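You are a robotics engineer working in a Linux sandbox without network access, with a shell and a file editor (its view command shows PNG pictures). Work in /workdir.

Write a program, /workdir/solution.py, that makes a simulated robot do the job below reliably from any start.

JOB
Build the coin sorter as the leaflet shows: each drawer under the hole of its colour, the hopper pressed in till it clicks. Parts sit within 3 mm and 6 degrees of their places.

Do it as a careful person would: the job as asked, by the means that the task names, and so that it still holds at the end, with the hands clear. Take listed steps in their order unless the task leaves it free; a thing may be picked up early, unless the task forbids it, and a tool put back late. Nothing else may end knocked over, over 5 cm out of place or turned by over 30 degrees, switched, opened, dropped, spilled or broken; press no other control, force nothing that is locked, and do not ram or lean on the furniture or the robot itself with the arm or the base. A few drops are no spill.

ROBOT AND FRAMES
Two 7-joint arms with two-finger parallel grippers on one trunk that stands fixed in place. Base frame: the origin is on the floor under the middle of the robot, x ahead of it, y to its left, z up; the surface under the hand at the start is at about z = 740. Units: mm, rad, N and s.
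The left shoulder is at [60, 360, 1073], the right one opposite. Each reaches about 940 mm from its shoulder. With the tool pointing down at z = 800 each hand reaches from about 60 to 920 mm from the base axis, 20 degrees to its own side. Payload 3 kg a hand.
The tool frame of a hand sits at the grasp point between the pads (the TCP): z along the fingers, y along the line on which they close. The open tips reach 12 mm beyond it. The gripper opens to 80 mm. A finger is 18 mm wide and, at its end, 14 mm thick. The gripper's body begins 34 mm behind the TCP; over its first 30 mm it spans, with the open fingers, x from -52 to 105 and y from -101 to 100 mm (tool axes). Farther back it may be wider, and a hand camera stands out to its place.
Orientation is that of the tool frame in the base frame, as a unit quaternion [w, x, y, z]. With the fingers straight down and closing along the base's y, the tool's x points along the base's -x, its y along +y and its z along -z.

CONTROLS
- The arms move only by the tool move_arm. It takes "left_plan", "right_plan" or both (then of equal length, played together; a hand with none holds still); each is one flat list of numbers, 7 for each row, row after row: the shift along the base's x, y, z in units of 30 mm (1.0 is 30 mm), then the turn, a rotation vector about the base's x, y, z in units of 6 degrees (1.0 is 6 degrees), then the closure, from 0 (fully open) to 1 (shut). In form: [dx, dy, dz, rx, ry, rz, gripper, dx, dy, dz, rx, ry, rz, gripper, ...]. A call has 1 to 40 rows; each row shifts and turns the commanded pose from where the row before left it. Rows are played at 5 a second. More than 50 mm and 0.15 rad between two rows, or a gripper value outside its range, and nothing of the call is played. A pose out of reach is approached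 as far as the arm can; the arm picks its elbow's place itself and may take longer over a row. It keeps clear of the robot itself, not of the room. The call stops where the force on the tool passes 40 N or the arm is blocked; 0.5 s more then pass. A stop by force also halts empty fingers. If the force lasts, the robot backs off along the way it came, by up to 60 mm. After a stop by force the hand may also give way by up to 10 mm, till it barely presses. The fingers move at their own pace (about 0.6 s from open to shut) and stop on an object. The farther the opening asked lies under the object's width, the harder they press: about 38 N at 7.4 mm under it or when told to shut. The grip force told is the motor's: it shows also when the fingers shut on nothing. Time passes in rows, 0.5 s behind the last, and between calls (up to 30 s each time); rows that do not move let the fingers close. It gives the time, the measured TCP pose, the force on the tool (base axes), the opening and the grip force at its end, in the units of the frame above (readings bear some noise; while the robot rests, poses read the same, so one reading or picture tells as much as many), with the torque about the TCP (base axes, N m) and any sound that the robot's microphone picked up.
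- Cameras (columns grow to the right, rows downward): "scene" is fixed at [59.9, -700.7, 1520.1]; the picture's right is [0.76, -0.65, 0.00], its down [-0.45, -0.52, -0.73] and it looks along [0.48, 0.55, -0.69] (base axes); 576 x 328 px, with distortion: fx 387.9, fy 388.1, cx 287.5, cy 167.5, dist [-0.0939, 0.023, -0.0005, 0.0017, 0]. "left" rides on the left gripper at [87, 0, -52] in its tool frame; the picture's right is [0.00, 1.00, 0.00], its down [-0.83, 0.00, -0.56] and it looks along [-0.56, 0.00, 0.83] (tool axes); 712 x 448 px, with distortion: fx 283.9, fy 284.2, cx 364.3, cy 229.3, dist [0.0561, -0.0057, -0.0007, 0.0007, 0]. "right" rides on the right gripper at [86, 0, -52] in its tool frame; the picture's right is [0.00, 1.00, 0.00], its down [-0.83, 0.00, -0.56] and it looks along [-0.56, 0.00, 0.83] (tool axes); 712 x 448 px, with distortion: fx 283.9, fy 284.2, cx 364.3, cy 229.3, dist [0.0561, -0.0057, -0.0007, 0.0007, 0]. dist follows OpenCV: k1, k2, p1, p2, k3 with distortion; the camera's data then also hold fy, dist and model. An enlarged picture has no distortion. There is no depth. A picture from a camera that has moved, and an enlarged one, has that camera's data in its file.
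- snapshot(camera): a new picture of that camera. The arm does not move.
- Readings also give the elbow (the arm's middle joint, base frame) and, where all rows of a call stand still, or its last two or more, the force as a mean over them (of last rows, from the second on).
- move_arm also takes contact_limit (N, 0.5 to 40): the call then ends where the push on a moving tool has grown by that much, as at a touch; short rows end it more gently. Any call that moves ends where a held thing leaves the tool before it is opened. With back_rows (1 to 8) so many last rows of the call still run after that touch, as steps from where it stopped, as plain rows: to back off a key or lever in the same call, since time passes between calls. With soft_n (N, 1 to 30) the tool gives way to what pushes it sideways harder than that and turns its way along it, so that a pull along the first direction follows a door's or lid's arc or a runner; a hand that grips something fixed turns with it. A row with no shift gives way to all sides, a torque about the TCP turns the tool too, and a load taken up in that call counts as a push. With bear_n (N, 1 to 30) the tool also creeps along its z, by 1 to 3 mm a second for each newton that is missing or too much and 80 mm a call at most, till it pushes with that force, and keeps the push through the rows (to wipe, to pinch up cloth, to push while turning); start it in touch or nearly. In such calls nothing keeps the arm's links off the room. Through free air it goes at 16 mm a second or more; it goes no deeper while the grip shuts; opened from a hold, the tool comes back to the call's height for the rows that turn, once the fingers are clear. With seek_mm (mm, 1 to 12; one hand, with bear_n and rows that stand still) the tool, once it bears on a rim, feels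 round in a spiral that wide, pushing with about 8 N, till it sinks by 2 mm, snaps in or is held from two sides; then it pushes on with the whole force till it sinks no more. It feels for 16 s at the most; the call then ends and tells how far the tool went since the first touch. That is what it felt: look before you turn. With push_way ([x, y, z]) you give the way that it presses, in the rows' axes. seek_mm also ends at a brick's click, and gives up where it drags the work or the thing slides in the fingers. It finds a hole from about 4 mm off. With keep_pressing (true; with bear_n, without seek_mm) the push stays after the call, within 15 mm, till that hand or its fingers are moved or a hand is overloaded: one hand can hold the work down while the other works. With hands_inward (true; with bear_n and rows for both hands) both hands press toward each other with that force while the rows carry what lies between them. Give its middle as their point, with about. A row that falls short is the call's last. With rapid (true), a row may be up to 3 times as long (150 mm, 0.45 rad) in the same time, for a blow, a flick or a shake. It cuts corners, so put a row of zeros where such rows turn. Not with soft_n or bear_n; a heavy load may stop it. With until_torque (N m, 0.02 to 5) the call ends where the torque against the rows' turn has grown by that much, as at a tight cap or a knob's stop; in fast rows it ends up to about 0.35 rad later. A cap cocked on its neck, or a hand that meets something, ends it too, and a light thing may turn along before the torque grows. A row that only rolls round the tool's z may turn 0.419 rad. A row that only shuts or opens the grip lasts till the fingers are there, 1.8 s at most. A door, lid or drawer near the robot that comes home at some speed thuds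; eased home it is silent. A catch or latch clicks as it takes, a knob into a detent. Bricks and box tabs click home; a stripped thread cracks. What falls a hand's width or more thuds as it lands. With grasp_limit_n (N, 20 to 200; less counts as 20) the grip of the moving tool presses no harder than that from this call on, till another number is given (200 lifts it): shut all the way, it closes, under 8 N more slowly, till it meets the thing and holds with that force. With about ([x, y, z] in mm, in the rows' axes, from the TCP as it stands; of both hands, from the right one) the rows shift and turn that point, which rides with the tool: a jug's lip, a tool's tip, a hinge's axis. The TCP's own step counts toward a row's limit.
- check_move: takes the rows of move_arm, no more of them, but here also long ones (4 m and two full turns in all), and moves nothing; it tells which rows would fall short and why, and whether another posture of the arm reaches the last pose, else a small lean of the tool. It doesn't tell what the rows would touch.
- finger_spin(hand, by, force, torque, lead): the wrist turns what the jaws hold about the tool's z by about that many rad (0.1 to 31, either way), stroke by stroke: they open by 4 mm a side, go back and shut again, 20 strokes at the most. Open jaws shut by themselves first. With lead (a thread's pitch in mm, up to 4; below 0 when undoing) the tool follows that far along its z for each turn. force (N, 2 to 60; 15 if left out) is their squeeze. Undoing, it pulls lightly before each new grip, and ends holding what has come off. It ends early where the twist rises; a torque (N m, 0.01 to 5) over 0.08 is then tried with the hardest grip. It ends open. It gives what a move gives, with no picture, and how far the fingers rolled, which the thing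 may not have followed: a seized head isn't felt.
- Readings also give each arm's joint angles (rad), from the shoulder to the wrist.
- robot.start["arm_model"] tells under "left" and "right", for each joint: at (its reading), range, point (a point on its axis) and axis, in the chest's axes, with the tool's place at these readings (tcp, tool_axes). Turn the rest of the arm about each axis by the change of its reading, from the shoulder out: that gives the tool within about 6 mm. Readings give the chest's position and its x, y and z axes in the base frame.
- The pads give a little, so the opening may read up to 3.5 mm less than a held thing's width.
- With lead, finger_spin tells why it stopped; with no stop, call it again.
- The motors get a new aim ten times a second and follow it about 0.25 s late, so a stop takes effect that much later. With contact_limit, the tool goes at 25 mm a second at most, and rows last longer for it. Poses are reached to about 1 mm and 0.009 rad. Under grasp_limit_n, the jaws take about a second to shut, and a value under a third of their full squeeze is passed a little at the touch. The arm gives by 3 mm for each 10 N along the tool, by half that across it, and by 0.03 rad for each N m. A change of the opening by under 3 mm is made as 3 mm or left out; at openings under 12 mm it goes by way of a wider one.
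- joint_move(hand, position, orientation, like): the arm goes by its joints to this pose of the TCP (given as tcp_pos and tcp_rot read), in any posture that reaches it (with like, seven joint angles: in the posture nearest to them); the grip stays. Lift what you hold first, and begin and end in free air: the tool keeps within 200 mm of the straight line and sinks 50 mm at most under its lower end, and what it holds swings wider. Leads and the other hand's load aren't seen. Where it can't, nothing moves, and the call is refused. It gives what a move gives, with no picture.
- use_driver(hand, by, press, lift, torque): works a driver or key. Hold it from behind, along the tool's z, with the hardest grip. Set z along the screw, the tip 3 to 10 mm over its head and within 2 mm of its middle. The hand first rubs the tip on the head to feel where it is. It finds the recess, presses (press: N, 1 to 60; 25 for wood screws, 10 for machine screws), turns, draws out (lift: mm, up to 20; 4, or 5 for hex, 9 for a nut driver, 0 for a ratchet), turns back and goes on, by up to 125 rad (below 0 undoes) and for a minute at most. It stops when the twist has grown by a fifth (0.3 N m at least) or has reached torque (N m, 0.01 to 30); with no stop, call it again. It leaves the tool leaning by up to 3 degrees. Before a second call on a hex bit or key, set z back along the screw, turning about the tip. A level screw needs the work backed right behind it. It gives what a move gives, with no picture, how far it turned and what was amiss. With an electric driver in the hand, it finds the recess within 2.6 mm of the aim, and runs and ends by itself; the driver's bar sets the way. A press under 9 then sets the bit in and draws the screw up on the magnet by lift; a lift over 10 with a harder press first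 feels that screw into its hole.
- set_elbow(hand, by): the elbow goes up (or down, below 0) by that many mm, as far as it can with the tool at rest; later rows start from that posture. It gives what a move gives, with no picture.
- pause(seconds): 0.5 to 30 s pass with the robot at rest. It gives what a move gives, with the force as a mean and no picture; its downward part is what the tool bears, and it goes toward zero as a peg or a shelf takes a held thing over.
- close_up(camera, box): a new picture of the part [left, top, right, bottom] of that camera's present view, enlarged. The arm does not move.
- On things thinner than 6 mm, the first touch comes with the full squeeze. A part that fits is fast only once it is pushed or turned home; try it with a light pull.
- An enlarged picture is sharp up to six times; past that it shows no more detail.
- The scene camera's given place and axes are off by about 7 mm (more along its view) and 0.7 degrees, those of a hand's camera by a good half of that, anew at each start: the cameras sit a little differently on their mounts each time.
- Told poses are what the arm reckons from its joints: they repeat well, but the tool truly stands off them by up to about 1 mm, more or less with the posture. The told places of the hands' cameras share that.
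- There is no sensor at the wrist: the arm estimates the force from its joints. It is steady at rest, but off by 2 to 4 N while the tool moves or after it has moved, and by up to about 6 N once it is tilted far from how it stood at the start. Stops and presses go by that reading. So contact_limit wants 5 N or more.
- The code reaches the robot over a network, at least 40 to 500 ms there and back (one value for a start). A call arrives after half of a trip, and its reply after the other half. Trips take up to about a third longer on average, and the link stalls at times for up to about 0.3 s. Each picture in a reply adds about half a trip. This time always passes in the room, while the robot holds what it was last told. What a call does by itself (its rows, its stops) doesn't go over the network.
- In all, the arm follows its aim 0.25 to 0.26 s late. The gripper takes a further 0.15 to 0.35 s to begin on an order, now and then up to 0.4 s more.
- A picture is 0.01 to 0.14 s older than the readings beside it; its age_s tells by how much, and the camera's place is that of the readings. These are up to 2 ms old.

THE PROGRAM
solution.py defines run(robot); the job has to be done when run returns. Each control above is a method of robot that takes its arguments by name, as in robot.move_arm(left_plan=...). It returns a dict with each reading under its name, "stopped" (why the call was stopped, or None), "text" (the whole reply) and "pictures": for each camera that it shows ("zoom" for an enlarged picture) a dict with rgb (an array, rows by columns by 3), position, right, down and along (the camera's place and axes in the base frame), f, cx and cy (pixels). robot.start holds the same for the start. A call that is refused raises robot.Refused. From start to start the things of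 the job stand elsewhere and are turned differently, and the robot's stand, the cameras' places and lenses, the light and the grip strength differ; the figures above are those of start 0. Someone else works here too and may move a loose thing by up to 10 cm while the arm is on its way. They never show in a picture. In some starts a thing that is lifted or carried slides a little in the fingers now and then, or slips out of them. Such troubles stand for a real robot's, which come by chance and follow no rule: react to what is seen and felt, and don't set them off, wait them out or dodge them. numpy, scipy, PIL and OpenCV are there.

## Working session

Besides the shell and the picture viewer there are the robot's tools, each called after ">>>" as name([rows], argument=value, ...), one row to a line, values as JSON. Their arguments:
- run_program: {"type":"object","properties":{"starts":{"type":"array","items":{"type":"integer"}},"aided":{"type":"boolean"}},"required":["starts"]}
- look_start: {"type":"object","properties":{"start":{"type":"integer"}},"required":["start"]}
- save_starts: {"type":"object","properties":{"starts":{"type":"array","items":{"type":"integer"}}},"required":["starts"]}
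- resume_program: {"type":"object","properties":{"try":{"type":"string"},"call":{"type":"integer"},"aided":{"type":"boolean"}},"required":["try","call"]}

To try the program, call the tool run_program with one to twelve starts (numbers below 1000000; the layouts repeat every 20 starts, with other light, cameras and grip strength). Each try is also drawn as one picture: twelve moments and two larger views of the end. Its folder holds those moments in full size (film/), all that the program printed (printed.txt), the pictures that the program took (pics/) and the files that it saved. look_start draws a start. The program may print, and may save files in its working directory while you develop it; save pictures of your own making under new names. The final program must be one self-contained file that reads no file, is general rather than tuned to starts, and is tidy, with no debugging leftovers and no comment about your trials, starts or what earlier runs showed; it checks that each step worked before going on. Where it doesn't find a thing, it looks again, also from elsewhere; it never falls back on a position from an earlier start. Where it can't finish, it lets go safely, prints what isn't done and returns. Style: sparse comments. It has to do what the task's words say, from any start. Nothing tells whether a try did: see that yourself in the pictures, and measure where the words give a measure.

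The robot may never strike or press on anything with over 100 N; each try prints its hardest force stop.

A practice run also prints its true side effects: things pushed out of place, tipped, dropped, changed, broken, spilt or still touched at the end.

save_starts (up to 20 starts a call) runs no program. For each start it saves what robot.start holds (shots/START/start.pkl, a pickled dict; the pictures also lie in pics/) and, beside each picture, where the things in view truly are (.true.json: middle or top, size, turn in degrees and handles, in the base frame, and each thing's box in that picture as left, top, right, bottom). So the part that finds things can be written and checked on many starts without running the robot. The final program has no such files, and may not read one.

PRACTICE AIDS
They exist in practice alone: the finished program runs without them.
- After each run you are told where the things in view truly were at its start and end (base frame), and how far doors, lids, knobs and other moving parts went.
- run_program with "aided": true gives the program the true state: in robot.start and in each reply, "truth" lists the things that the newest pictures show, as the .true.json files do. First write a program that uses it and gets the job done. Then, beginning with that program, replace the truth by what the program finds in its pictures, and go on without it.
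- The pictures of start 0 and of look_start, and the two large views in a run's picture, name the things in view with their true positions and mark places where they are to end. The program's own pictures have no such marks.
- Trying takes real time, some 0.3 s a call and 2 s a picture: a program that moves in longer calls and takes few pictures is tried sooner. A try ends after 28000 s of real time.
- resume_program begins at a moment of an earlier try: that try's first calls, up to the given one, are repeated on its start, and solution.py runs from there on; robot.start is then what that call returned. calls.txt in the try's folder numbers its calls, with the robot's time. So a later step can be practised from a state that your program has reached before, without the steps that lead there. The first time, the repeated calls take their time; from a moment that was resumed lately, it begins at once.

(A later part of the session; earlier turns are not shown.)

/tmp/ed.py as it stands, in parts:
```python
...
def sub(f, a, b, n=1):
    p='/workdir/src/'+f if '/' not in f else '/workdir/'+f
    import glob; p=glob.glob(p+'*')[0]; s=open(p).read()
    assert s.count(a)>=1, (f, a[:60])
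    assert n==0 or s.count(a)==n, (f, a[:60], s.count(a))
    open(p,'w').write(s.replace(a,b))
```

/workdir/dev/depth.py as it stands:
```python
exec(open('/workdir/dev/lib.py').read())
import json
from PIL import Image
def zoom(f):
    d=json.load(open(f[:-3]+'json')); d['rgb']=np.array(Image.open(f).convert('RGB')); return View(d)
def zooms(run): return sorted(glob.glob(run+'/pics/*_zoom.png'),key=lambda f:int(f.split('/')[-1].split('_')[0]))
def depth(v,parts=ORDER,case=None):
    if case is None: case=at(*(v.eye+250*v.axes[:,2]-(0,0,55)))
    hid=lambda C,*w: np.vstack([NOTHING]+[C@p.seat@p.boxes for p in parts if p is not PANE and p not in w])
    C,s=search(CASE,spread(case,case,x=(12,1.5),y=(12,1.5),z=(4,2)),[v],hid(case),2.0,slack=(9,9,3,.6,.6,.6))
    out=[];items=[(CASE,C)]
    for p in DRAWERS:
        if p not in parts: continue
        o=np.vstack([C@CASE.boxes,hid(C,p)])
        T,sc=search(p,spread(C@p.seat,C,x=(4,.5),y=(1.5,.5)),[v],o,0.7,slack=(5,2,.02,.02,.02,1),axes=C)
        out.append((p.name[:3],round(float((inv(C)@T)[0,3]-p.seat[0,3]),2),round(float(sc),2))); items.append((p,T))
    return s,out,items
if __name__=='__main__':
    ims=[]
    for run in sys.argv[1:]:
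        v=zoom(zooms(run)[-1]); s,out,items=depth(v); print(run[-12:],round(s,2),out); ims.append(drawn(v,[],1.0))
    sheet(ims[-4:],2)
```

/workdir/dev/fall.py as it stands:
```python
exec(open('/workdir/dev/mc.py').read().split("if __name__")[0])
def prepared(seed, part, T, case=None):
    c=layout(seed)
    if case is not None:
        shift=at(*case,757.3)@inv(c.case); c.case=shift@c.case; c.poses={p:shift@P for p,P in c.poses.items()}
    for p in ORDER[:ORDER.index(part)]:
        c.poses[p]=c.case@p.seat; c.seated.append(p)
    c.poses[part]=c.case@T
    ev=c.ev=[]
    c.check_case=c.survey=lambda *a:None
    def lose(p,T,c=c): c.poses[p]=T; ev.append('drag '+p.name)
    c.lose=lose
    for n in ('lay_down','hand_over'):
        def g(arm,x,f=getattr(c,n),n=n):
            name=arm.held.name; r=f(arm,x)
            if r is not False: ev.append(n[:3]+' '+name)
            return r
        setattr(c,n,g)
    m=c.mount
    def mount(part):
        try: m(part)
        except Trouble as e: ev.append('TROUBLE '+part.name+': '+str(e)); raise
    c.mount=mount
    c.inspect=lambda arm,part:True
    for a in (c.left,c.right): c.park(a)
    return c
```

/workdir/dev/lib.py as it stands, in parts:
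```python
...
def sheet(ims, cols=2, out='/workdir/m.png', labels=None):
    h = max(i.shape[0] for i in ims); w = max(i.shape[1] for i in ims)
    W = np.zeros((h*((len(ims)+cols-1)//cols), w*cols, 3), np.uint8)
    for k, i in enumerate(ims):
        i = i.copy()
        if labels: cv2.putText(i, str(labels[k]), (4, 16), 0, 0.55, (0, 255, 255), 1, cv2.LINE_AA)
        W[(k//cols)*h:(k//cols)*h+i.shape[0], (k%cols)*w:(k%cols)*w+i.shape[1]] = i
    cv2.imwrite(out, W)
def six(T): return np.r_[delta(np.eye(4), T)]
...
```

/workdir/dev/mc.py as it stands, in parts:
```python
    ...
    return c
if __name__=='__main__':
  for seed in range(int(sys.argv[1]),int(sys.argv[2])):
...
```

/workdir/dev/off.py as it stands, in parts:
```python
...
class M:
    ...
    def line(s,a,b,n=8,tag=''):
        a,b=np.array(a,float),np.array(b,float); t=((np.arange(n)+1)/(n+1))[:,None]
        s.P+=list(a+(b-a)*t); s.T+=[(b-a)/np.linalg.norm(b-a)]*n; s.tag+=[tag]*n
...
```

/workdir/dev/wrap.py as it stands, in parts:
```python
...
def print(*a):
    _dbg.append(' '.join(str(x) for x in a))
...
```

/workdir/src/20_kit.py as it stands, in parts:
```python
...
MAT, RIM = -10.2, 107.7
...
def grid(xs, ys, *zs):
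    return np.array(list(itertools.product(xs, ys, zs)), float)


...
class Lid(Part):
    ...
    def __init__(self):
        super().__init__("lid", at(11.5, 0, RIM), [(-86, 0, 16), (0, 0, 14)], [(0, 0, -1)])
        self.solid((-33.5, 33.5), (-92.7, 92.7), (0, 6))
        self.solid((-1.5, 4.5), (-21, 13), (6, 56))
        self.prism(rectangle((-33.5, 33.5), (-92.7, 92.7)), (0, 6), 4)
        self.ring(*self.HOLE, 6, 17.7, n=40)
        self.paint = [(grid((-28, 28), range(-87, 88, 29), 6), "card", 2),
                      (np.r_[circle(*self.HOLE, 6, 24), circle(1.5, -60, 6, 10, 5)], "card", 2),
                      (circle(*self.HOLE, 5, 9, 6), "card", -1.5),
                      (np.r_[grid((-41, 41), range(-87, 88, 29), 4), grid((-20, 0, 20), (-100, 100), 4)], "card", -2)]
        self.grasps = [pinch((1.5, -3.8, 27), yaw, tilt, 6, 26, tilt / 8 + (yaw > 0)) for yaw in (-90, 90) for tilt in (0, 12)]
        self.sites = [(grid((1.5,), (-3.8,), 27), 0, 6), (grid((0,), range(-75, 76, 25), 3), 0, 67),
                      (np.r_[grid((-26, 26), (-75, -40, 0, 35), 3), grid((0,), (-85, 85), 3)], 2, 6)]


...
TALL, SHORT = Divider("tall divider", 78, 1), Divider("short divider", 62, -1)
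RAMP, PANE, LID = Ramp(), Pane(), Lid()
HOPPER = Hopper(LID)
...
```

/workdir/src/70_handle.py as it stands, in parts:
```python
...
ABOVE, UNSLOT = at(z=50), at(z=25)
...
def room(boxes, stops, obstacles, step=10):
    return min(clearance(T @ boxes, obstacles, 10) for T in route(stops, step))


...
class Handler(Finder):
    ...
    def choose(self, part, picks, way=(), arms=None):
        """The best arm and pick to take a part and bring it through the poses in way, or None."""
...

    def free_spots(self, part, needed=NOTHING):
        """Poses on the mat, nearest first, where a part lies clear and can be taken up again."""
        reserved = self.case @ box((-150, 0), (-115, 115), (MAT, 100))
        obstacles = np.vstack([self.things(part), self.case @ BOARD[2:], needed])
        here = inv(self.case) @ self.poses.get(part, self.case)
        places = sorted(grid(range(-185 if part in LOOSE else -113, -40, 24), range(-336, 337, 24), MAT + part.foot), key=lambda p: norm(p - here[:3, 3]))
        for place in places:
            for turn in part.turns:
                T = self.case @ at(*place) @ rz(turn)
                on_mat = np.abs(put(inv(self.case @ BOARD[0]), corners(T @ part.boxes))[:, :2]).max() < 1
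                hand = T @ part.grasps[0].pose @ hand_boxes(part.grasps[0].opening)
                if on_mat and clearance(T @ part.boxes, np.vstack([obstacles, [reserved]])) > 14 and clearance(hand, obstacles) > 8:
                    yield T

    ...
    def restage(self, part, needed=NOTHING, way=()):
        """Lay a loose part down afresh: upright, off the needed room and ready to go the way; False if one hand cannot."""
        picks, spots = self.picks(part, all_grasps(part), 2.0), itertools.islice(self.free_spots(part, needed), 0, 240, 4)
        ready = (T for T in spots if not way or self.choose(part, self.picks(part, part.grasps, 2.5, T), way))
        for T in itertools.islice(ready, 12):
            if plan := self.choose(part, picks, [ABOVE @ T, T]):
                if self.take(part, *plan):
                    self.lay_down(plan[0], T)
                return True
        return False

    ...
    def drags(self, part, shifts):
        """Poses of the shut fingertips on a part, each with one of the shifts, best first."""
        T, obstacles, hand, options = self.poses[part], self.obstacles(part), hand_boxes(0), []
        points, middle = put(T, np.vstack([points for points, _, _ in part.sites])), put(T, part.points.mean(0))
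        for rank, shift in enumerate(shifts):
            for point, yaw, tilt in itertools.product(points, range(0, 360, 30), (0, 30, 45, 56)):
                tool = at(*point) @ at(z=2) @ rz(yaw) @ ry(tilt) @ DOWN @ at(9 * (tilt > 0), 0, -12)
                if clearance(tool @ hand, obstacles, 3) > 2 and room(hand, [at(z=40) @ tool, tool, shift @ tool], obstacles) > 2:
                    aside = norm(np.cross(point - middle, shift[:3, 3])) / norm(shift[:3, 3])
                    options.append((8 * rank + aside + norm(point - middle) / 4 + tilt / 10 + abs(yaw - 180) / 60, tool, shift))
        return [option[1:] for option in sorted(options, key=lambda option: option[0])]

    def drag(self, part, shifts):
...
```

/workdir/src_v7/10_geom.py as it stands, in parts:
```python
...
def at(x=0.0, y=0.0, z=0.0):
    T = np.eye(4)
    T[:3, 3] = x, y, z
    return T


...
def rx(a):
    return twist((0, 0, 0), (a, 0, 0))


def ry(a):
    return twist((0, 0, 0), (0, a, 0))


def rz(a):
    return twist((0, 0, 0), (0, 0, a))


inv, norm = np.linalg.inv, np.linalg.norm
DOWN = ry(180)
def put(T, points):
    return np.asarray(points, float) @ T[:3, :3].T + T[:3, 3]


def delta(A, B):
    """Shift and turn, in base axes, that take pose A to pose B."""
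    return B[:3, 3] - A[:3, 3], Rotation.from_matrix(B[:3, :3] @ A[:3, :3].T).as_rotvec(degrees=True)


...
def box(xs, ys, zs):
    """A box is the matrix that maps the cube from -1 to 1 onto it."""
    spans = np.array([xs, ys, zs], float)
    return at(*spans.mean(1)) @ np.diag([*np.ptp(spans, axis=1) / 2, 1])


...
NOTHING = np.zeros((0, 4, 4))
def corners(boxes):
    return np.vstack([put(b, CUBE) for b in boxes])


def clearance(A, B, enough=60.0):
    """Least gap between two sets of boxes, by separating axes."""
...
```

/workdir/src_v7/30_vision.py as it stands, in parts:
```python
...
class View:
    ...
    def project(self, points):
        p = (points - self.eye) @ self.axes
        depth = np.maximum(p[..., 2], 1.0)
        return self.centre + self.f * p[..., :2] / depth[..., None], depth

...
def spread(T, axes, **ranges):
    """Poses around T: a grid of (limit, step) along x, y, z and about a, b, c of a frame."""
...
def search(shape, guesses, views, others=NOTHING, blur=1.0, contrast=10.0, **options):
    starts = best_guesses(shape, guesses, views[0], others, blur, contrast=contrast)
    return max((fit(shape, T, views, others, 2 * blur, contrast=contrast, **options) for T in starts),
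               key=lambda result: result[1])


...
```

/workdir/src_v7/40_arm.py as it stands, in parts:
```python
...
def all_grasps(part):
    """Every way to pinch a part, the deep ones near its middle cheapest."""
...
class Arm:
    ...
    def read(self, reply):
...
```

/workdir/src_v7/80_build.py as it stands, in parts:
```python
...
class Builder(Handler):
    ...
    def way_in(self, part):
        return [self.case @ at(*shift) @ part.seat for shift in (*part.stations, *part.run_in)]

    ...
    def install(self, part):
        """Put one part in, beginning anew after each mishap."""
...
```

View /workdir/m.png

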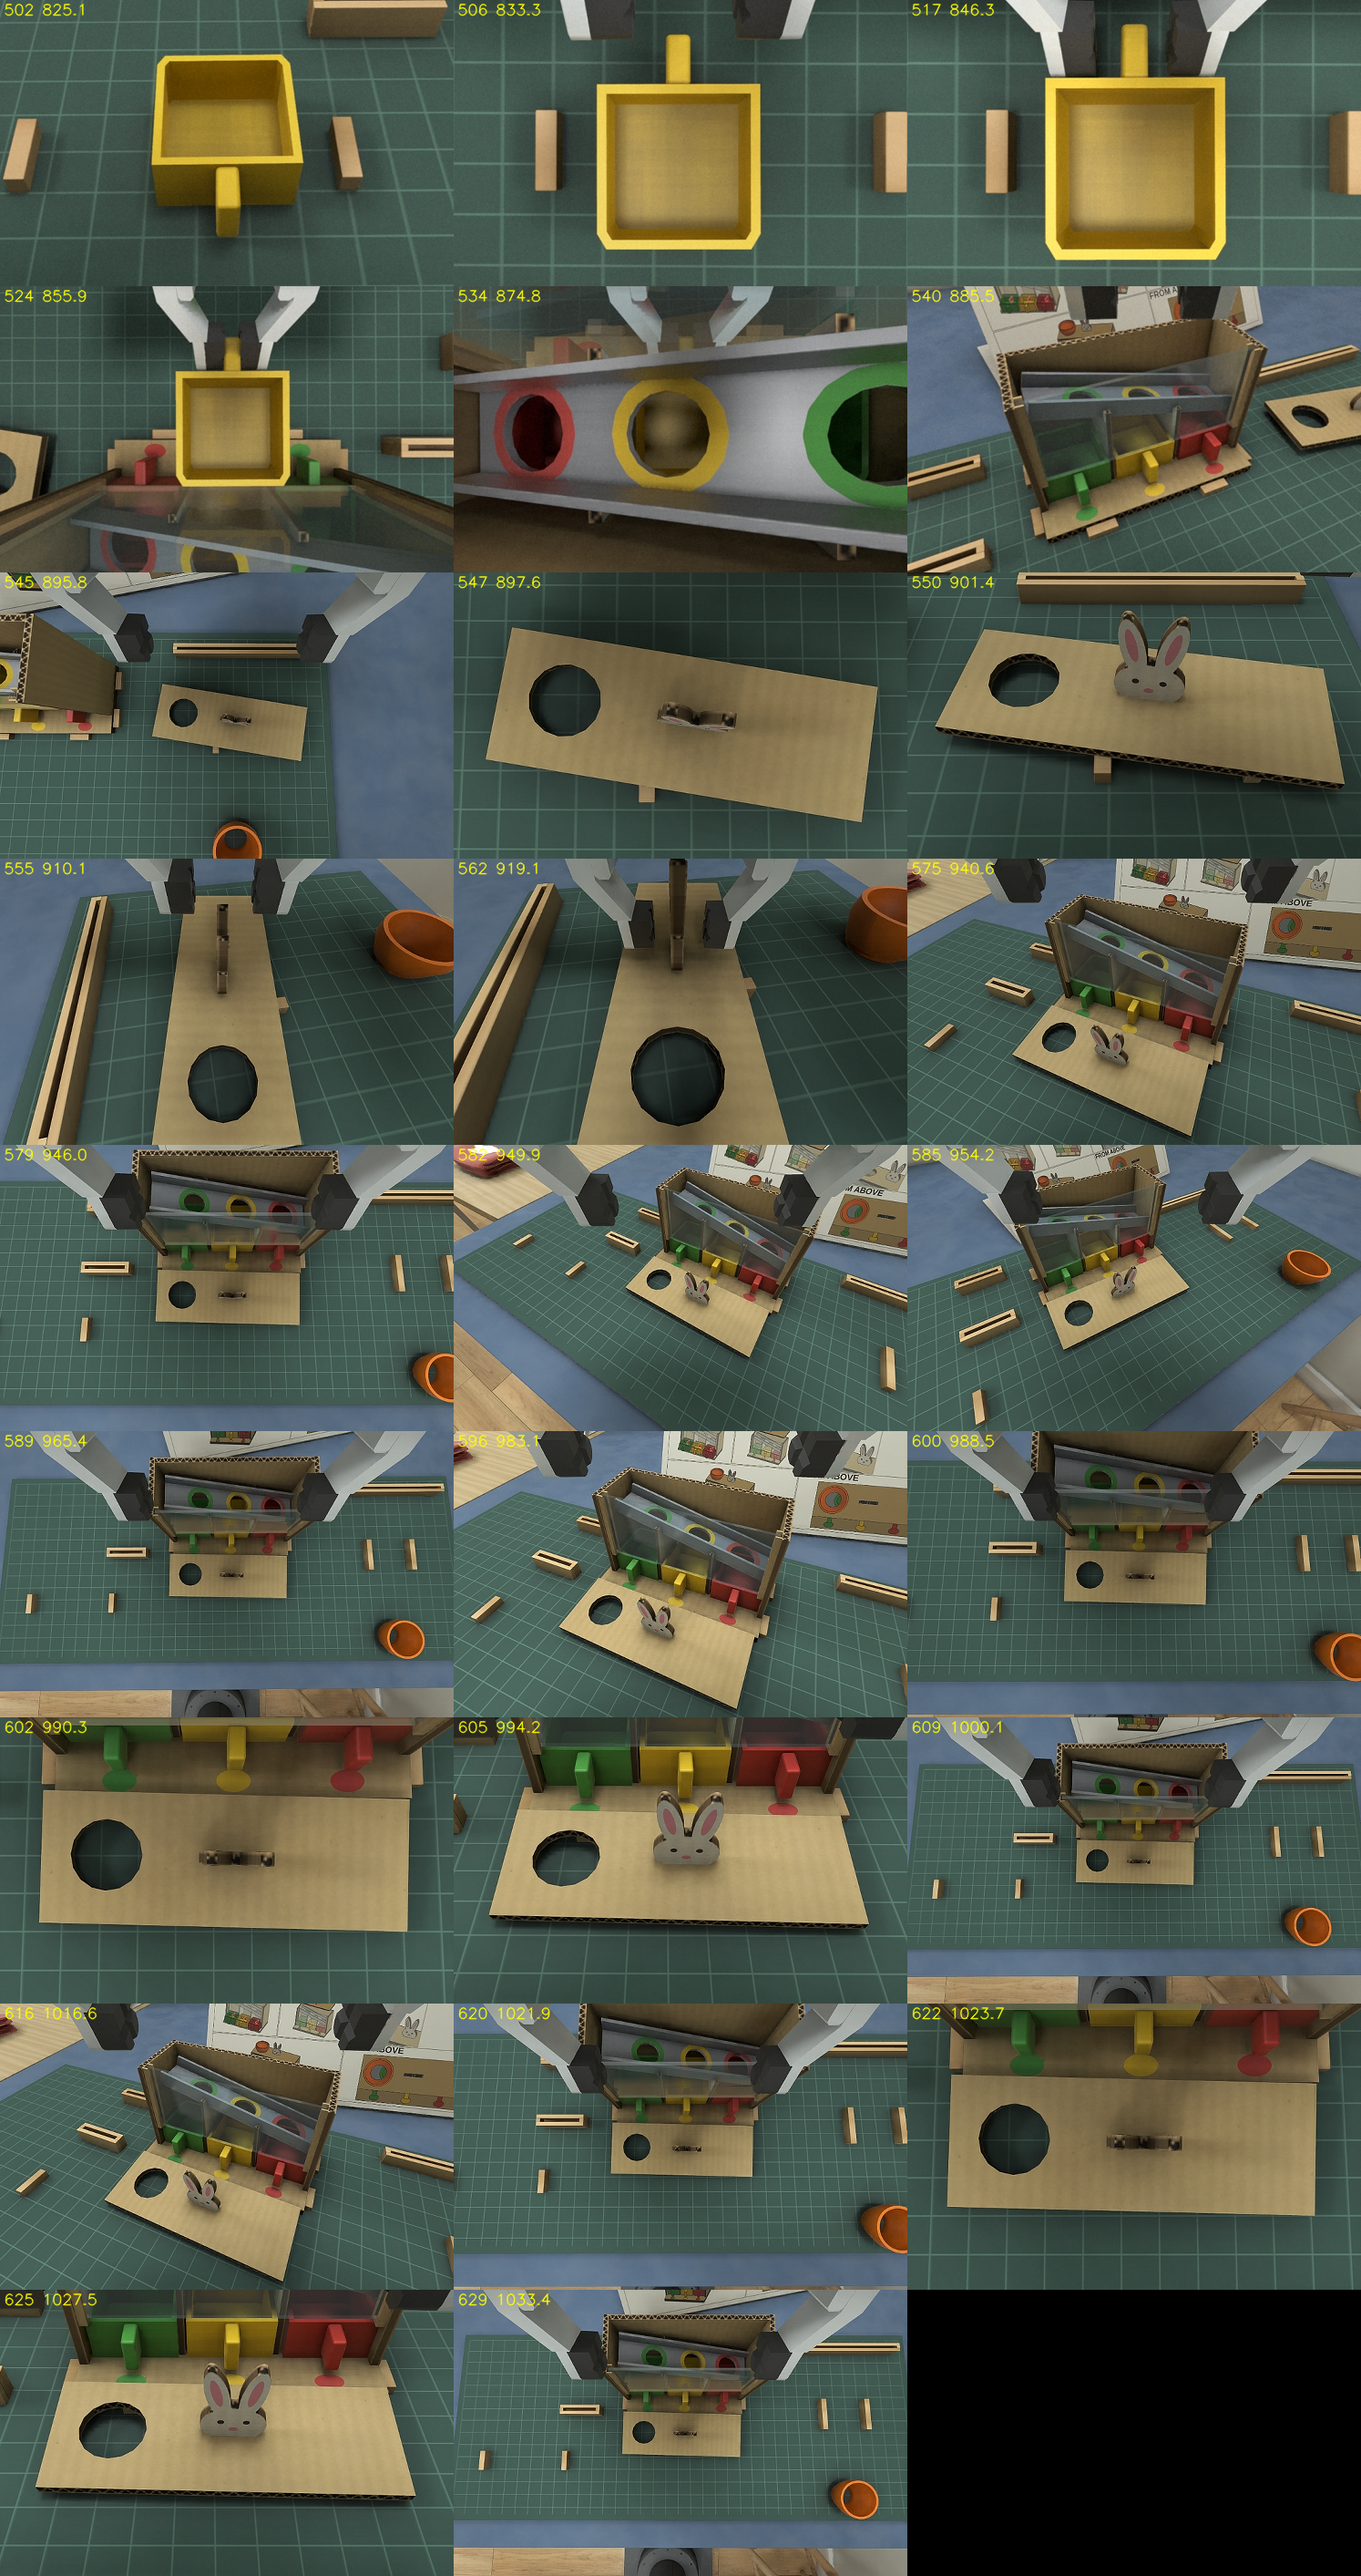

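```bash
cd /workdir; ls runs/047_start323/pics | tail -40 | tr '\n' ' '; cat /tmp/w.py
```

```text
599_zoom.json 599_zoom.png 601_zoom.json 601_zoom.png 604_zoom.json 604_zoom.png 609_zoom.json 609_zoom.png 617_zoom.json 617_zoom.png 630_zoom.json 630_zoom.png 634_zoom.json 634_zoom.png 637_zoom.json 637_zoom.png 640_zoom.json 640_zoom.png 645_zoom.json 645_zoom.png 652_zoom.json 652_zoom.png 656_zoom.json 656_zoom.png 658_zoom.json 658_zoom.png 661_zoom.json 661_zoom.png 665_zoom.json 665_zoom.png 673_zoom.json 673_zoom.png 677_zoom.json 677_zoom.png 679_zoom.json 679_zoom.png 682_zoom.json 682_zoom.png 686_zoom.json 686_zoom.png exec(open('/workdir/dev/depth.py').read().split("if __name__")[0])
run=sys.argv[1]; a,b=map(int,sys.argv[2:4])
calls=[l.split() for l in open(run+'/calls.txt')]; ups=[c for c in calls if c[-1]=='close_up']
ims=[];L=[]
for c,f in zip(ups,zooms(run)):
    if a<=int(c[0])<=b:
        v=zoom(f); print(c,f.split('/')[-1],v.eye,v.axes[:,2],round(v.f)); ims.append(drawn(v,[],0.7)); L.append(c[0]+' '+c[1])
sheet(ims,3,labels=L)
```

```bash
cd /workdir; cat > /tmp/r.py <<'EOF'
exec(open('/workdir/dev/depth.py').read().split("if __name__")[0])
run='runs/047_start323'
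calls=[l.split() for l in open(run+'/calls.txt')]; ups=[c for c in calls if c[-1]=='close_up']
ims=[]
for c,f in zip(ups,zooms(run)):
    if int(c[0]) in (550,605,625):
        v=zoom(f)
        # rough pose, then fit
        case=at(697,-49,757.3)
        if int(c[0])==550: continue
        T0=case@at(-79,5,MAT+2)
        T,s=search(LID,spread(T0,T0,x=(9,1.5),y=(9,1.5),z=(6,3)),[v],blur=2.0,slack=(10,)*6); print(s,six(inv(case)@T))
        # rectify the rabbit's front face
        Y,Z=np.meshgrid(np.arange(30,-35,-0.1),np.arange(65,-2,-0.1))
        P=np.stack([np.full_like(Y,-1.5),Y,Z],-1)
        u=v.project(put(T,P.reshape(-1,3)))[0].reshape(*Y.shape,2).astype(np.float32)
        im=cv2.remap(v.rgb.clip(0,255).astype(np.uint8)[...,::-1].copy(),u[...,0],u[...,1],cv2.INTER_CUBIC)
        for y in range(30,-35,-5): cv2.line(im,(int((30-y)*10),0),(int((30-y)*10),670),(255,255,0),1); cv2.putText(im,str(y),(int((30-y)*10),12),0,0.4,(255,0,255))
        for z in range(65,-2,-5): cv2.line(im,(0,int((65-z)*10)),(650,int((65-z)*10)),(255,255,0),1); cv2.putText(im,str(z),(0,int((65-z)*10)),0,0.4,(255,0,255))
        ims.append(im)
sheet(ims,2)
EOF
python3 /tmp/r.py
```

```text
0.99512196 [-81.38   2.82  -4.58   0.13  -3.96  -1.3 ]
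0.99512196 [-81.28   2.58  -4.47   0.12  -3.96  -1.3 ]
```

View /workdir/m.png

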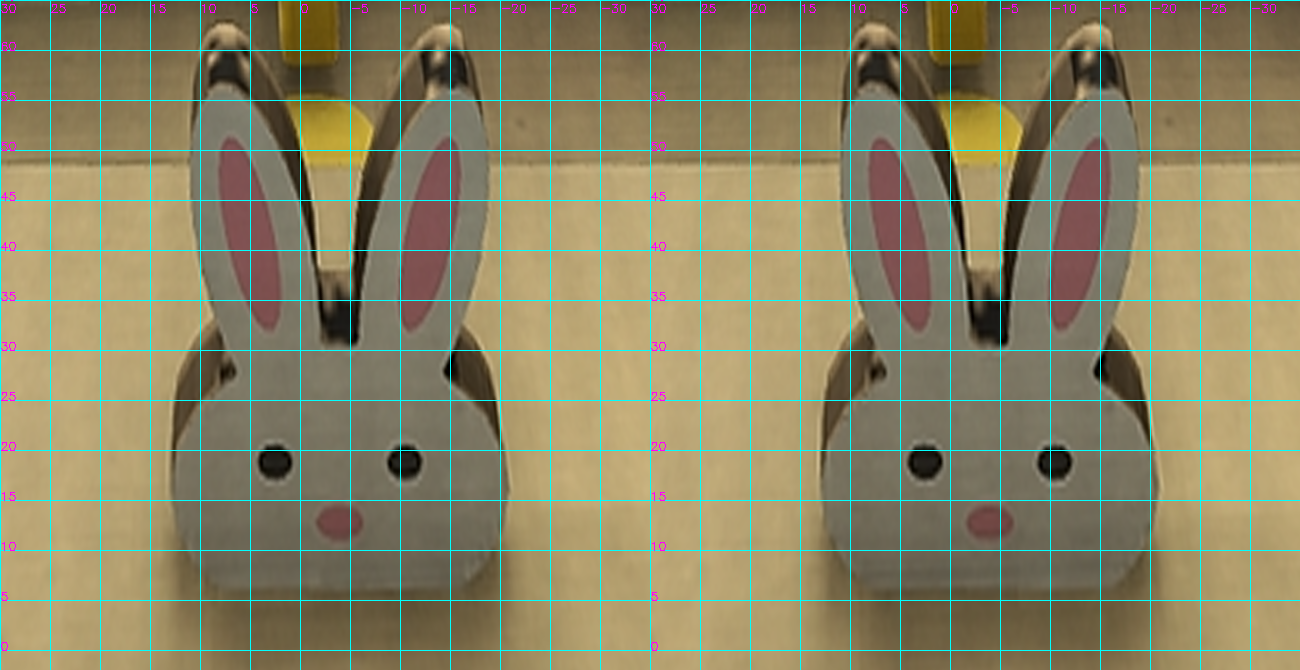

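```bash
cd /workdir; cp -r src src_v9; cat dev/ed.py; python3 - <<'EOF'
exec(open('/workdir/dev/ed.py').read())
sub('20','''        self.sites = [(grid((1.5,), (-3.8,), 27), 0, 6), (grid((0,), range(-75, 76, 25), 3), 0, 67),
''','''        self.sites = [([(1.5, -3.8, 27)], 0, 6), ([(1.5, -3.8, 19)], 1, 33.6), (grid((0,), range(-75, 76, 25), 3), 0, 67),
''')
sub('70','''        for rank, shift in enumerate(shifts):
            for point, yaw, tilt in itertools.product(points, range(0, 360, 30), (0, 30, 45, 56)):
                tool = at(*point) @ at(z=2) @ rz(yaw) @ ry(tilt) @ DOWN @ at(9 * (tilt > 0), 0, -12)
                if clearance(tool @ hand, obstacles, 3) > 2 and room(hand, [at(z=40) @ tool, tool, shift @ tool], obstacles) > 2:
''','''        for point, yaw, tilt in itertools.product(points, range(0, 360, 30), (0, 30, 45, 56)):
            tool = at(*point) @ at(z=2) @ rz(yaw) @ ry(tilt) @ DOWN @ at(9 * (tilt > 0), 0, -12)
            if clearance(tool @ hand, obstacles, 3) < 2 or room(hand, [at(z=40) @ tool, at(z=12) @ tool], T @ part.boxes) < 2:
                continue
            for rank, shift in enumerate(shifts):
                if room(hand, [at(z=40) @ tool, tool, shift @ tool], obstacles) > 2:
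''')
EOF
cat > dev/falls.py <<'EOF'
exec(open('/workdir/dev/fall.py').read())
def rest(c, part, T):
    obstacles=c.obstacles(part)
    if clearance(T@part.boxes,obstacles)<1: return None
    for drop in np.arange(0,400,2.0):
        if clearance(at(z=-drop)@T@part.boxes,obstacles,5)<2: break
    for d in np.arange(drop,drop+4,0.25):
        if clearance(at(z=-d)@T@part.boxes,obstacles,5)<0.3: return at(z=-d)@T
    return at(z=-d)@T
def sample(seed, name):
    rng=np.random.default_rng(seed+7); part=SHAPES[name]
    c=prepared(seed,part,at(-500))
    while True:
        first=(at(*part.stations[0])@part.seat); m=put(first,part.points.mean(0))
        x,y=m[0]+rng.uniform(-60,15),m[1]+rng.normal()*40
        yaw=delta(np.eye(4),part.seat)[1][2]+(rng.normal()*20 if rng.random()<0.7 else rng.uniform(0,360))
        if part in (TALL,SHORT,PANE): R=rx(rng.choice([90,-90]))
        elif part is LID: R=[np.eye(4),np.eye(4),np.eye(4),ry(180-55.5),ry(180+58)][rng.integers(5)]
        elif part is RAMP: R=rx(rng.choice([0,0,180,90,-90]))
        elif part is HOPPER: R=[np.eye(4),rx(180),rx(68)][rng.integers(3)]
        else: R=[np.eye(4),np.eye(4),rx(90),rx(-90),rx(180),ry(90)][rng.integers(6)]
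        T=rest(c,part,c.case@at(x,y,170)@rz(yaw)@R@at(*-part.points.mean(0)))
        if T is not None and corners(inv(c.case)@T@part.boxes)[:,2].min()<MAT+1: break
    c.poses[part]=T
    return c,part
if __name__=='__main__':
  for seed in range(int(sys.argv[2]),int(sys.argv[3])):
    for name in sys.argv[1].split(','):
        c,part=sample(seed,name); t=time.time(); s=six(inv(c.case)@c.poses[part]).round(0)
        try: c.install(part); res='ok'
        except Trouble as e: res='FAIL '+str(e)
        except Exception: res='CRASH '+traceback.format_exc()[-400:]
        print(name,seed,c.case[:2,3],s,res,round(time.time()-t),'SHORT'*('SHORT' in c.trail),c.ev,flush=True)
EOF
export OMP_NUM_THREADS=1; (timeout 280 python3 dev/falls.py lid 0 30 > /tmp/f1.txt 2>&1 &  timeout 280 python3 dev/falls.py "ramp,hopper,yellow drawer,red drawer" 0 14 > /tmp/f2.txt 2>&1; wait); cut -c1-260 /tmp/f1.txt /tmp/f2.txt
```

```text
import sys
def sub(f, a, b, n=1):
    p='/workdir/src/'+f if '/' not in f else '/workdir/'+f
    import glob; p=glob.glob(p+'*')[0]; s=open(p).read()
    assert s.count(a)>=1, (f, a[:60])
    assert n==0 or s.count(a)==n, (f, a[:60], s.count(a))
    open(p,'w').write(s.replace(a,b))
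lid 0 [747. -49.] [ -96.   20.   22.    2. -122.    1.] ok 4  ['han lid', 'han lid']
lid 1 [647. -49.] [-113.  -53.   25.    8.  124.   -4.] ok 2  ['han lid']
lid 2 [747. -99.] [-102.  -81.  -10.    0.    0.   -1.] ok 1  ['lay lid']
lid 3 [ 747. -149.] [-120.   49.  -10.    0.    0.  153.] ok 1  ['lay lid']
lid 4 [697.   1.] [-126.   55.  -10.    0.    0.  -10.] ok 5  ['han lid', 'han lid']
lid 5 [697.   1.] [-114.   42.  -10.    0.    0.   14.] ok 5  ['han lid', 'han lid']
lid 6 [647. -49.] [-117.    7.  -10.   -0.   -0. -166.] ok 1  ['lay lid']
lid 7 [747. -49.] [ -89.   17.   25. -154.   16.   81.] ok 5  ['han lid', 'han lid']
lid 8 [697. -99.] [-127.   22.  -10.    0.    0.  -29.] ok 1  []
lid 9 [647.   1.] [ -82.   23.   22.   -4. -122.   -2.] ok 3  ['han lid']
lid 10 [697.   1.] [-108.  -15.  -10.    0.    0.  -17.] ok 1  ['lay lid']
lid 11 [ 547. -149.] [-105.  -46.   22.  -24. -120.  -13.] ok 2  ['han lid']
lid 12 [697. -99.] [-105.   40.  -10.    0.    0.  -12.] ok 5  ['han lid', 'han lid']
lid 13 [747.   1.] [-113.   48.  -10.    0.    0.    6.] ok 5  ['han lid', 'han lid']
lid 14 [547.   1.] [-134.   -6.  -10.    0.    0.    2.] ok 0  []
lid 15 [747. -49.] [-109.  -48.  -10.    0.    0.  -12.] ok 1  ['lay lid']
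lid 16 [647. -49.] [-100.   12.  -10.    0.    0.   -6.] ok 5  ['han lid', 'han lid']
lid 17 [697.   1.] [-110.   14.  -10.    0.    0.   -4.] ok 5  ['han lid', 'han lid']
lid 18 [747. -99.] [-127.   49.   25.   12.  124.   -6.] ok 2  ['han lid']
lid 19 [647. -99.] [-115.    5.   22.   29. -119.   16.] ok 2  ['han lid']
lid 20 [747. -99.] [ -73.  -51.   22.   -4. -122.   -2.] ok 3  ['han lid', 'han lid']
lid 21 [597.   1.] [-111.   15.  -10.   -0.   -0. -168.] ok 2  ['lay lid']
lid 22 [697. -99.] [-131.    2.  -10.    0.    0.   -3.] ok 0  []
lid 23 [547. -49.] [-117.   30.  -10.    0.    0.   -4.] ok 5  ['han lid', 'han lid']
lid 24 [597. -99.] [-131.   31.   25.  -25.  122.   13.] ok 3  ['han lid']
lid 25 [ 647. -149.] [-123.   30.   25.  -14.  124.    7.] ok 2  ['han lid']
lid 26 [747. -99.] [ -90.  -41.   22.   22. -120.   12.] ok 2  ['han lid']
lid 27 [547. -49.] [-133.  -50.  -10.    0.    0.   10.] ok 0  []
lid 28 [697.   1.] [-112.   31.  -10.    0.    0.  -19.] ok 5  ['han lid', 'han lid']
lid 29 [ 747. -149.] [-119.    5.   22.  138.  -43.   76.] ok 3  ['han lid', 'han lid']
ramp 0 [747. -49.] [-93.  23.   9. -71.  67. -67.] ok 5  ['han ramp']
hopper 0 [747. -49.] [-80.  72. -10.   0.   0.  81.] ok 0  []
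yellow drawer 0 [747. -49.] [-104.   19.   17.   -2.   90.    2.] ok 4  ['han yellow drawer']
red drawer 0 [747. -49.] [-104.  -40.   17.   -2.   90.    2.] ok 4  ['han red drawer']
ramp 1 [647. -49.] [-89. -51.   9.  66. -74. -74.] ok 4  ['han ramp']
hopper 1 [647. -49.] [-102.    6.   20.  180.  -11.   -0.] ok 6  ['han hopper']
yellow drawer 1 [647. -49.] [-92. -71.  17. -90.   6.  -6.] ok 3  ['han yellow drawer']
red drawer 1 [647. -49.] [ -92. -131.   17.  -90.    6.   -6.] ok 3  ['han red drawer']
ramp 2 [747. -99.] [-73.  13.   9.  69. -70. -70.] ok 4  ['han ramp']
hopper 2 [747. -99.] [-94. -22. -10.   0.   0.  -1.] ok 0  []
yellow drawer 2 [747. -99.] [-81. -81. -10.   0.   0.  -1.] ok 1  ['lay red drawer']
red drawer 2 [747. -99.] [ -81. -141.  -10.    0.    0.   -1.] ok 1  ['lay red drawer']
ramp 3 [ 747. -149.] [-75.  43. -10.  -0.  -0. -94.] ok 2  ['lay ramp']
hopper 3 [ 747. -149.] [-117.   94.   20.   42.  175.    0.] ok 6  ['han hopper']
yellow drawer 3 [ 747. -149.] [-104.   62.   18.  180.    9.    0.] ok 3  ['han yellow drawer']
red drawer 3 [ 747. -149.] [-112.   -7.   17.  -27. -112.  112.] ok 1  ['lay red drawer']
ramp 4 [697.   1.] [-94.  35.   9. -73.  63. -63.] ok 5  ['han ramp', 'han ramp']
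hopper 4 [697.   1.] [-117.  114.   20.  179.  -16.   -0.] ok 6  ['han hopper']
yellow drawer 4 [697.   1.] [-102.   70.   17.   90.   -8.   -8.] ok 3  ['han yellow drawer']
red drawer 4 [697.   1.] [-102.   10.   17.   90.   -8.   -8.] ok 3  ['han red drawer']
ramp 5 [697.   1.] [-56. -51.   9.  67. -72. -72.] ok 4  ['han ramp']
hopper 5 [697.   1.] [-108.  102.   20.  179.   23.    0.] ok 6  ['han hopper']
yellow drawer 5 [697.   1.] [-91.  27.  17. -89. -11.  11.] ok 2  ['lay red drawer', 'lay yellow drawer']
red drawer 5 [697.   1.] [-91. -32.  17. -89. -11.  11.] ok 3  ['han red drawer']
ramp 6 [647. -49.] [ -59. -123.  -10.    0.    0.    5.] ok 1  []
hopper 6 [647. -49.] [-108.   51.   20.   22. -179.   -0.] ok 6  ['han hopper']
yellow drawer 6 [647. -49.] [-107.  -27.   17.   15. -120. -120.] ok 2  ['lay red drawer', 'lay yellow drawer']
red drawer 6 [647. -49.] [-107.  -87.   17.   15. -120. -120.] ok 1  ['lay red drawer']
ramp 7 [747. -49.] [-87.  -0.   9.  74.  61.  61.] ok 3  ['han ramp']
hopper 7 [747. -49.] [-86.  61.  20.  19. 179.   0.] ok 6  ['han hopper']
yellow drawer 7 [747. -49.] [ -86.   20.   17.  -13. -121.  121.] ok 1  ['lay yellow drawer']
red drawer 7 [747. -49.] [ -86.  -40.   17.  -13. -121.  121.] ok 1  ['lay red drawer']
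ramp 8 [697. -99.] [-81.  70. -10.  -0.  -0. -93.] ok 0  []
hopper 8 [697. -99.] [-75.  91.  20. 178. -29.  -0.] ok 6  ['han hopper']
yellow drawer 8 [697. -99.] [-112.    2.   17.  -88.   23.  -23.] ok 5  ['han yellow drawer', 'han yellow drawer']
red drawer 8 [697. -99.] [-112.  -57.   17.  -88.   23.  -23.] ok 5  ['han red drawer', 'han red drawer']
ramp 9 [647.   1.] [-107.   -4.    9.   83.  -41.  -41.] ok 4  ['han ramp']
hopper 9 [647.   1.] [-84.  85. -10.   0.   0.  21.] ok 1  []
yellow drawer 9 [647.   1.] [-92. -53. -10.   0.   0.  18.] ok 1  ['lay red drawer']
red drawer 9 [647.   1.] [-102.  -37.   17.  -79.  -52.   52.] ok 1  ['lay red drawer']
ramp 10 [697.   1.] [-65.  96.   9.  74. -62. -62.] ok 8  ['han ramp', 'han ramp']
hopper 10 [697.   1.] [-98.  45. -10.   0.   0. -17.] ok 0  []
yellow drawer 10 [697.   1.] [-97.  67.  17. -95.  49.  95.] ok 1  ['lay red drawer']
red drawer 10 [697.   1.] [-86. -77. -10.   0.   0. -17.] ok 0  []
ramp 11 [ 547. -149.] [-97. -40.   9. -58.  85. -85.] ok 4  ['han ramp']
hopper 11 [ 547. -149.] [-89.  34.   7.  67. -13. -19.] ok 2  ['lay hopper']
yellow drawer 11 [ 547. -149.] [-108.  -39.   17.   17.   89.  -17.] ok 4  ['han yellow drawer']
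red drawer 11 [ 547. -149.] [-108.  -98.   17.   17.   89.  -17.] ok 3  ['han red drawer']
ramp 12 [697. -99.] [-81. 101.   9.  89.  12.  12.] ok 6  ['han ramp', 'han ramp']
hopper 12 [697. -99.] [-95. 100.  20. 179. -19.  -0.] ok 6  ['han hopper']
yellow drawer 12 [697. -99.] [-102.  -49.  -10.    0.    0.  -10.] ok 1  ['lay red drawer']
red drawer 12 [697. -99.] [-79.  -5.  17.  90. -10. -10.] ok 5  ['han red drawer', 'han red drawer']
ramp 13 [747.   1.] [-103.  -93.  -10.    0.    0.  -57.] ok 0  []
hopper 13 [747.   1.] [-106.  108.  -10.    0.    0.    6.] ok 0  []
yellow drawer 13 [747.   1.] [-104.  -50.   17.   59.  -84.  -84.] ok 3  ['lay red drawer', 'lay yellow drawer']
red drawer 13 [747.   1.] [-93. -10. -10.   0.   0.   6.] ok 0  []
```

```bash
cd /workdir; cat > /tmp/r.py <<'EOF'
exec(open('/workdir/dev/falls.py').read().split("if __name__=='__main__':\n  for seed in range(int(sys.argv[2])")[0])
for seed in (4,12,16,23):
    c,part=sample(seed,'lid')
    picks=c.picks(part, all_grasps(part), 2.0); print(seed,'hopper',six(inv(c.case)@c.poses[HOPPER])[:2],len(picks),Counter(p.grasp.width for p in picks))
    spots=list(c.free_spots(part)); print(len(spots),[tuple(six(inv(c.case)@T)[[0,1,5]].round().astype(int).tolist()) for T in spots[:60]])
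    for T in spots[0:240:4]:
        r=c.choose(part, c.picks(part, part.grasps, 2.5, T), c.way_in(part)); p=c.choose(part,picks,[ABOVE@T,T])
        print(six(inv(c.case)@T)[[0,1,5]],r is not None,p is not None,end='; ')
    print()
EOF
OMP_NUM_THREADS=1 python3 /tmp/r.py
```

```text
4 hopper [-183.97 -146.  ] 27 Counter({33.6: 15, 6: 12})
0 []

12 hopper [-116.01 -196.12] 13 Counter({33.6: 13})
0 []

16 hopper [-168.45 -176.89] 13 Counter({33.6: 13})
0 []

23 hopper [-115.64 -198.45] 15 Counter({33.6: 15})
0 []
```

```bash
cd /workdir; python3 - <<'EOF'
exec(open('/workdir/dev/ed.py').read())
sub('70','''    def free_spots(self, part, needed=NOTHING):
        """Poses on the mat, nearest first, where a part lies clear and can be taken up again."""
        reserved = self.case @ box((-150, 0), (-115, 115), (MAT, 100))
''','''    def free_spots(self, part, needed=NOTHING, briefly=False):
        """Poses on the mat, nearest first, where a part lies clear and can be taken up again."""
        reserved = NOTHING if briefly else [self.case @ box((-150, 0), (-115, 115), (MAT, 100))]
''')
sub('70','np.vstack([obstacles, [reserved]])','np.vstack([obstacles, reserved])')
sub('70','''        picks, spots = self.picks(part, all_grasps(part), 2.0), itertools.islice(self.free_spots(part, needed), 0, 240, 4)
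        ready = (T for T in spots if not way''','''        picks, spots = self.picks(part, all_grasps(part), 2.0), list(itertools.islice(self.free_spots(part, needed, bool(way)), 240))
        ready = (T for T in spots[::len(spots) // 64 + 1] if not way''')
EOF
export OMP_NUM_THREADS=1; (timeout 280 python3 dev/falls.py lid 0 45 > /tmp/f1.txt 2>&1 &  timeout 280 python3 dev/falls.py "pane,short divider,tall divider" 0 14 > /tmp/f2.txt 2>&1; wait); cut -c1-260 /tmp/f1.txt /tmp/f2.txt
```

```text
lid 0 [747. -49.] [ -96.   20.   22.    2. -122.    1.] ok 5  ['han lid', 'han lid']
lid 1 [647. -49.] [-113.  -53.   25.    8.  124.   -4.] ok 2  ['han lid']
lid 2 [747. -99.] [-102.  -81.  -10.    0.    0.   -1.] ok 1  ['lay lid']
lid 3 [ 747. -149.] [-120.   49.  -10.    0.    0.  153.] ok 1  ['lay lid']
lid 4 [697.   1.] [-126.   55.  -10.    0.    0.  -10.] ok 1  ['lay lid']
lid 5 [697.   1.] [-114.   42.  -10.    0.    0.   14.] ok 1  ['lay lid']
lid 6 [647. -49.] [-117.    7.  -10.   -0.   -0. -166.] ok 1  ['lay lid']
lid 7 [747. -49.] [ -89.   17.   25. -154.   16.   81.] ok 6  ['han lid', 'han lid']
lid 8 [697. -99.] [-127.   22.  -10.    0.    0.  -29.] ok 1  []
lid 9 [647.   1.] [ -82.   23.   22.   -4. -122.   -2.] ok 4  ['han lid']
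lid 10 [697.   1.] [-108.  -15.  -10.    0.    0.  -17.] ok 1  ['lay lid']
lid 11 [ 547. -149.] [-105.  -46.   22.  -24. -120.  -13.] ok 4  ['han lid']
lid 12 [697. -99.] [-105.   40.  -10.    0.    0.  -12.] ok 1  ['lay lid']
lid 13 [747.   1.] [-113.   48.  -10.    0.    0.    6.] ok 1  ['lay lid']
lid 14 [547.   1.] [-134.   -6.  -10.    0.    0.    2.] ok 0  []
lid 15 [747. -49.] [-109.  -48.  -10.    0.    0.  -12.] ok 1  ['lay lid']
lid 16 [647. -49.] [-100.   12.  -10.    0.    0.   -6.] ok 1  ['lay lid']
lid 17 [697.   1.] [-110.   14.  -10.    0.    0.   -4.] ok 1  ['lay lid']
lid 18 [747. -99.] [-127.   49.   25.   12.  124.   -6.] ok 3  ['han lid']
lid 19 [647. -99.] [-115.    5.   22.   29. -119.   16.] ok 3  ['han lid']
lid 20 [747. -99.] [ -73.  -51.   22.   -4. -122.   -2.] ok 5  ['han lid', 'han lid']
lid 21 [597.   1.] [-111.   15.  -10.   -0.   -0. -168.] ok 1  ['lay lid']
lid 22 [697. -99.] [-131.    2.  -10.    0.    0.   -3.] ok 0  []
lid 23 [547. -49.] [-117.   30.  -10.    0.    0.   -4.] ok 1  ['lay lid']
lid 24 [597. -99.] [-131.   31.   25.  -25.  122.   13.] ok 4  ['han lid']
lid 25 [ 647. -149.] [-123.   30.   25.  -14.  124.    7.] ok 3  ['han lid']
lid 26 [747. -99.] [ -90.  -41.   22.   22. -120.   12.] ok 3  ['han lid']
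lid 27 [547. -49.] [-133.  -50.  -10.    0.    0.   10.] ok 0  []
lid 28 [697.   1.] [-112.   31.  -10.    0.    0.  -19.] ok 1  ['lay lid']
lid 29 [ 747. -149.] [-119.    5.   22.  138.  -43.   76.] ok 4  ['han lid', 'han lid']
lid 30 [ 547. -149.] [ -99. -102.  -10.    0.    0.   12.] ok 1  ['lay lid']
lid 31 [647.   1.] [ -94.  -46.   22.    2. -122.    1.] ok 3  ['han lid']
lid 32 [ 747. -149.] [-102.   13.   25.   19.  123.  -10.] ok 4  ['han lid', 'han lid']
lid 33 [747. -99.] [-120.    2.  -10.    0.    0.   12.] ok 1  ['lay lid']
lid 34 [ 547. -149.] [-109.    3.   22.  -29. -119.  -16.] ok 4  ['han lid']
lid 35 [547. -99.] [-101.  -35.   22.  -20. -121.  -11.] ok 4  ['han lid']
lid 36 [ 597. -149.] [-120.    1.  -10.    0.    0.  -16.] ok 1  ['lay lid']
lid 37 [547. -49.] [-122.    5.  -10.    0.    0.   23.] ok 1  ['lay lid']
lid 38 [597. -99.] [-105.  -13.  -10.    0.    0.    9.] ok 1  ['lay lid']
lid 39 [747. -49.] [-131.   15.   22. -156.   -6.  -86.] ok 3  ['han lid']
lid 40 [647. -49.] [-114.  -14.   22. -155.   -6.  -86.] ok 5  ['drag lid', 'han lid']
lid 41 [697.   1.] [-122.   30.  -10.    0.    0.  -21.] ok 1  ['lay lid']
lid 42 [547.   1.] [-109.   55.   22.  -32. -119.  -18.] ok 3  ['han lid']
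lid 43 [647. -49.] [-118.  -53.   25.   12.  124.   -6.] ok 3  ['han lid']
lid 44 [ 697. -149.] [-112.  -18.   25. -144.   36.   76.] ok 3  ['han lid']
pane 0 [747. -49.] [-50. -14.  -8.  69.  70.  70.] ok 13  ['lay red drawer', 'drag pane', 'han pane', 'han pane']
short divider 0 [747. -49.] [-79.  22.  -8. -90.  -2.   2.] ok 8  ['drag short divider', 'han short divider', 'han short divider']
tall divider 0 [747. -49.] [-80.  89.  -8. -90.  -2.   2.] ok 9  ['drag tall divider', 'han tall divider', 'han tall divider']
pane 1 [647. -49.] [-66. -55.  -8.  72.  65.  65.] ok 4  ['han pane', 'han pane']
short divider 1 [647. -49.] [-85. -51.  -8. -90.   6.  -6.] ok 8  ['drag short divider', 'han short divider', 'han short divider']
tall divider 1 [647. -49.] [-84.  16.  -8. -90.   6.  -6.] ok 6  ['drag tall divider', 'han tall divider']
pane 2 [747. -99.] [ -75. -177.   -8.  -35. -106.  106.] ok 8  ['drag pane', 'han pane', 'han pane', 'han pane']
short divider 2 [747. -99.] [ -81. -143.   -8.   90.   -1.   -1.] ok 3  ['han short divider', 'han short divider']
tall divider 2 [747. -99.] [-78.  14.  -8.  90.   8.   8.] ok 7  ['lay yellow drawer', 'drag tall divider', 'han tall divider']
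pane 3 [ 747. -149.] [-127. -132.   -8.  -57.  -86.   86.] ok 4  ['han pane', 'han pane']
short divider 3 [ 747. -149.] [-78. -82.  -8.  90.   3.   3.] ok 9  ['drag short divider', 'han short divider', 'han short divider']
tall divider 3 [ 747. -149.] [-107.  131.   -8.  -90.   -4.    4.] ok 5  ['drag tall divider', 'han tall divider', 'han tall divider']
```

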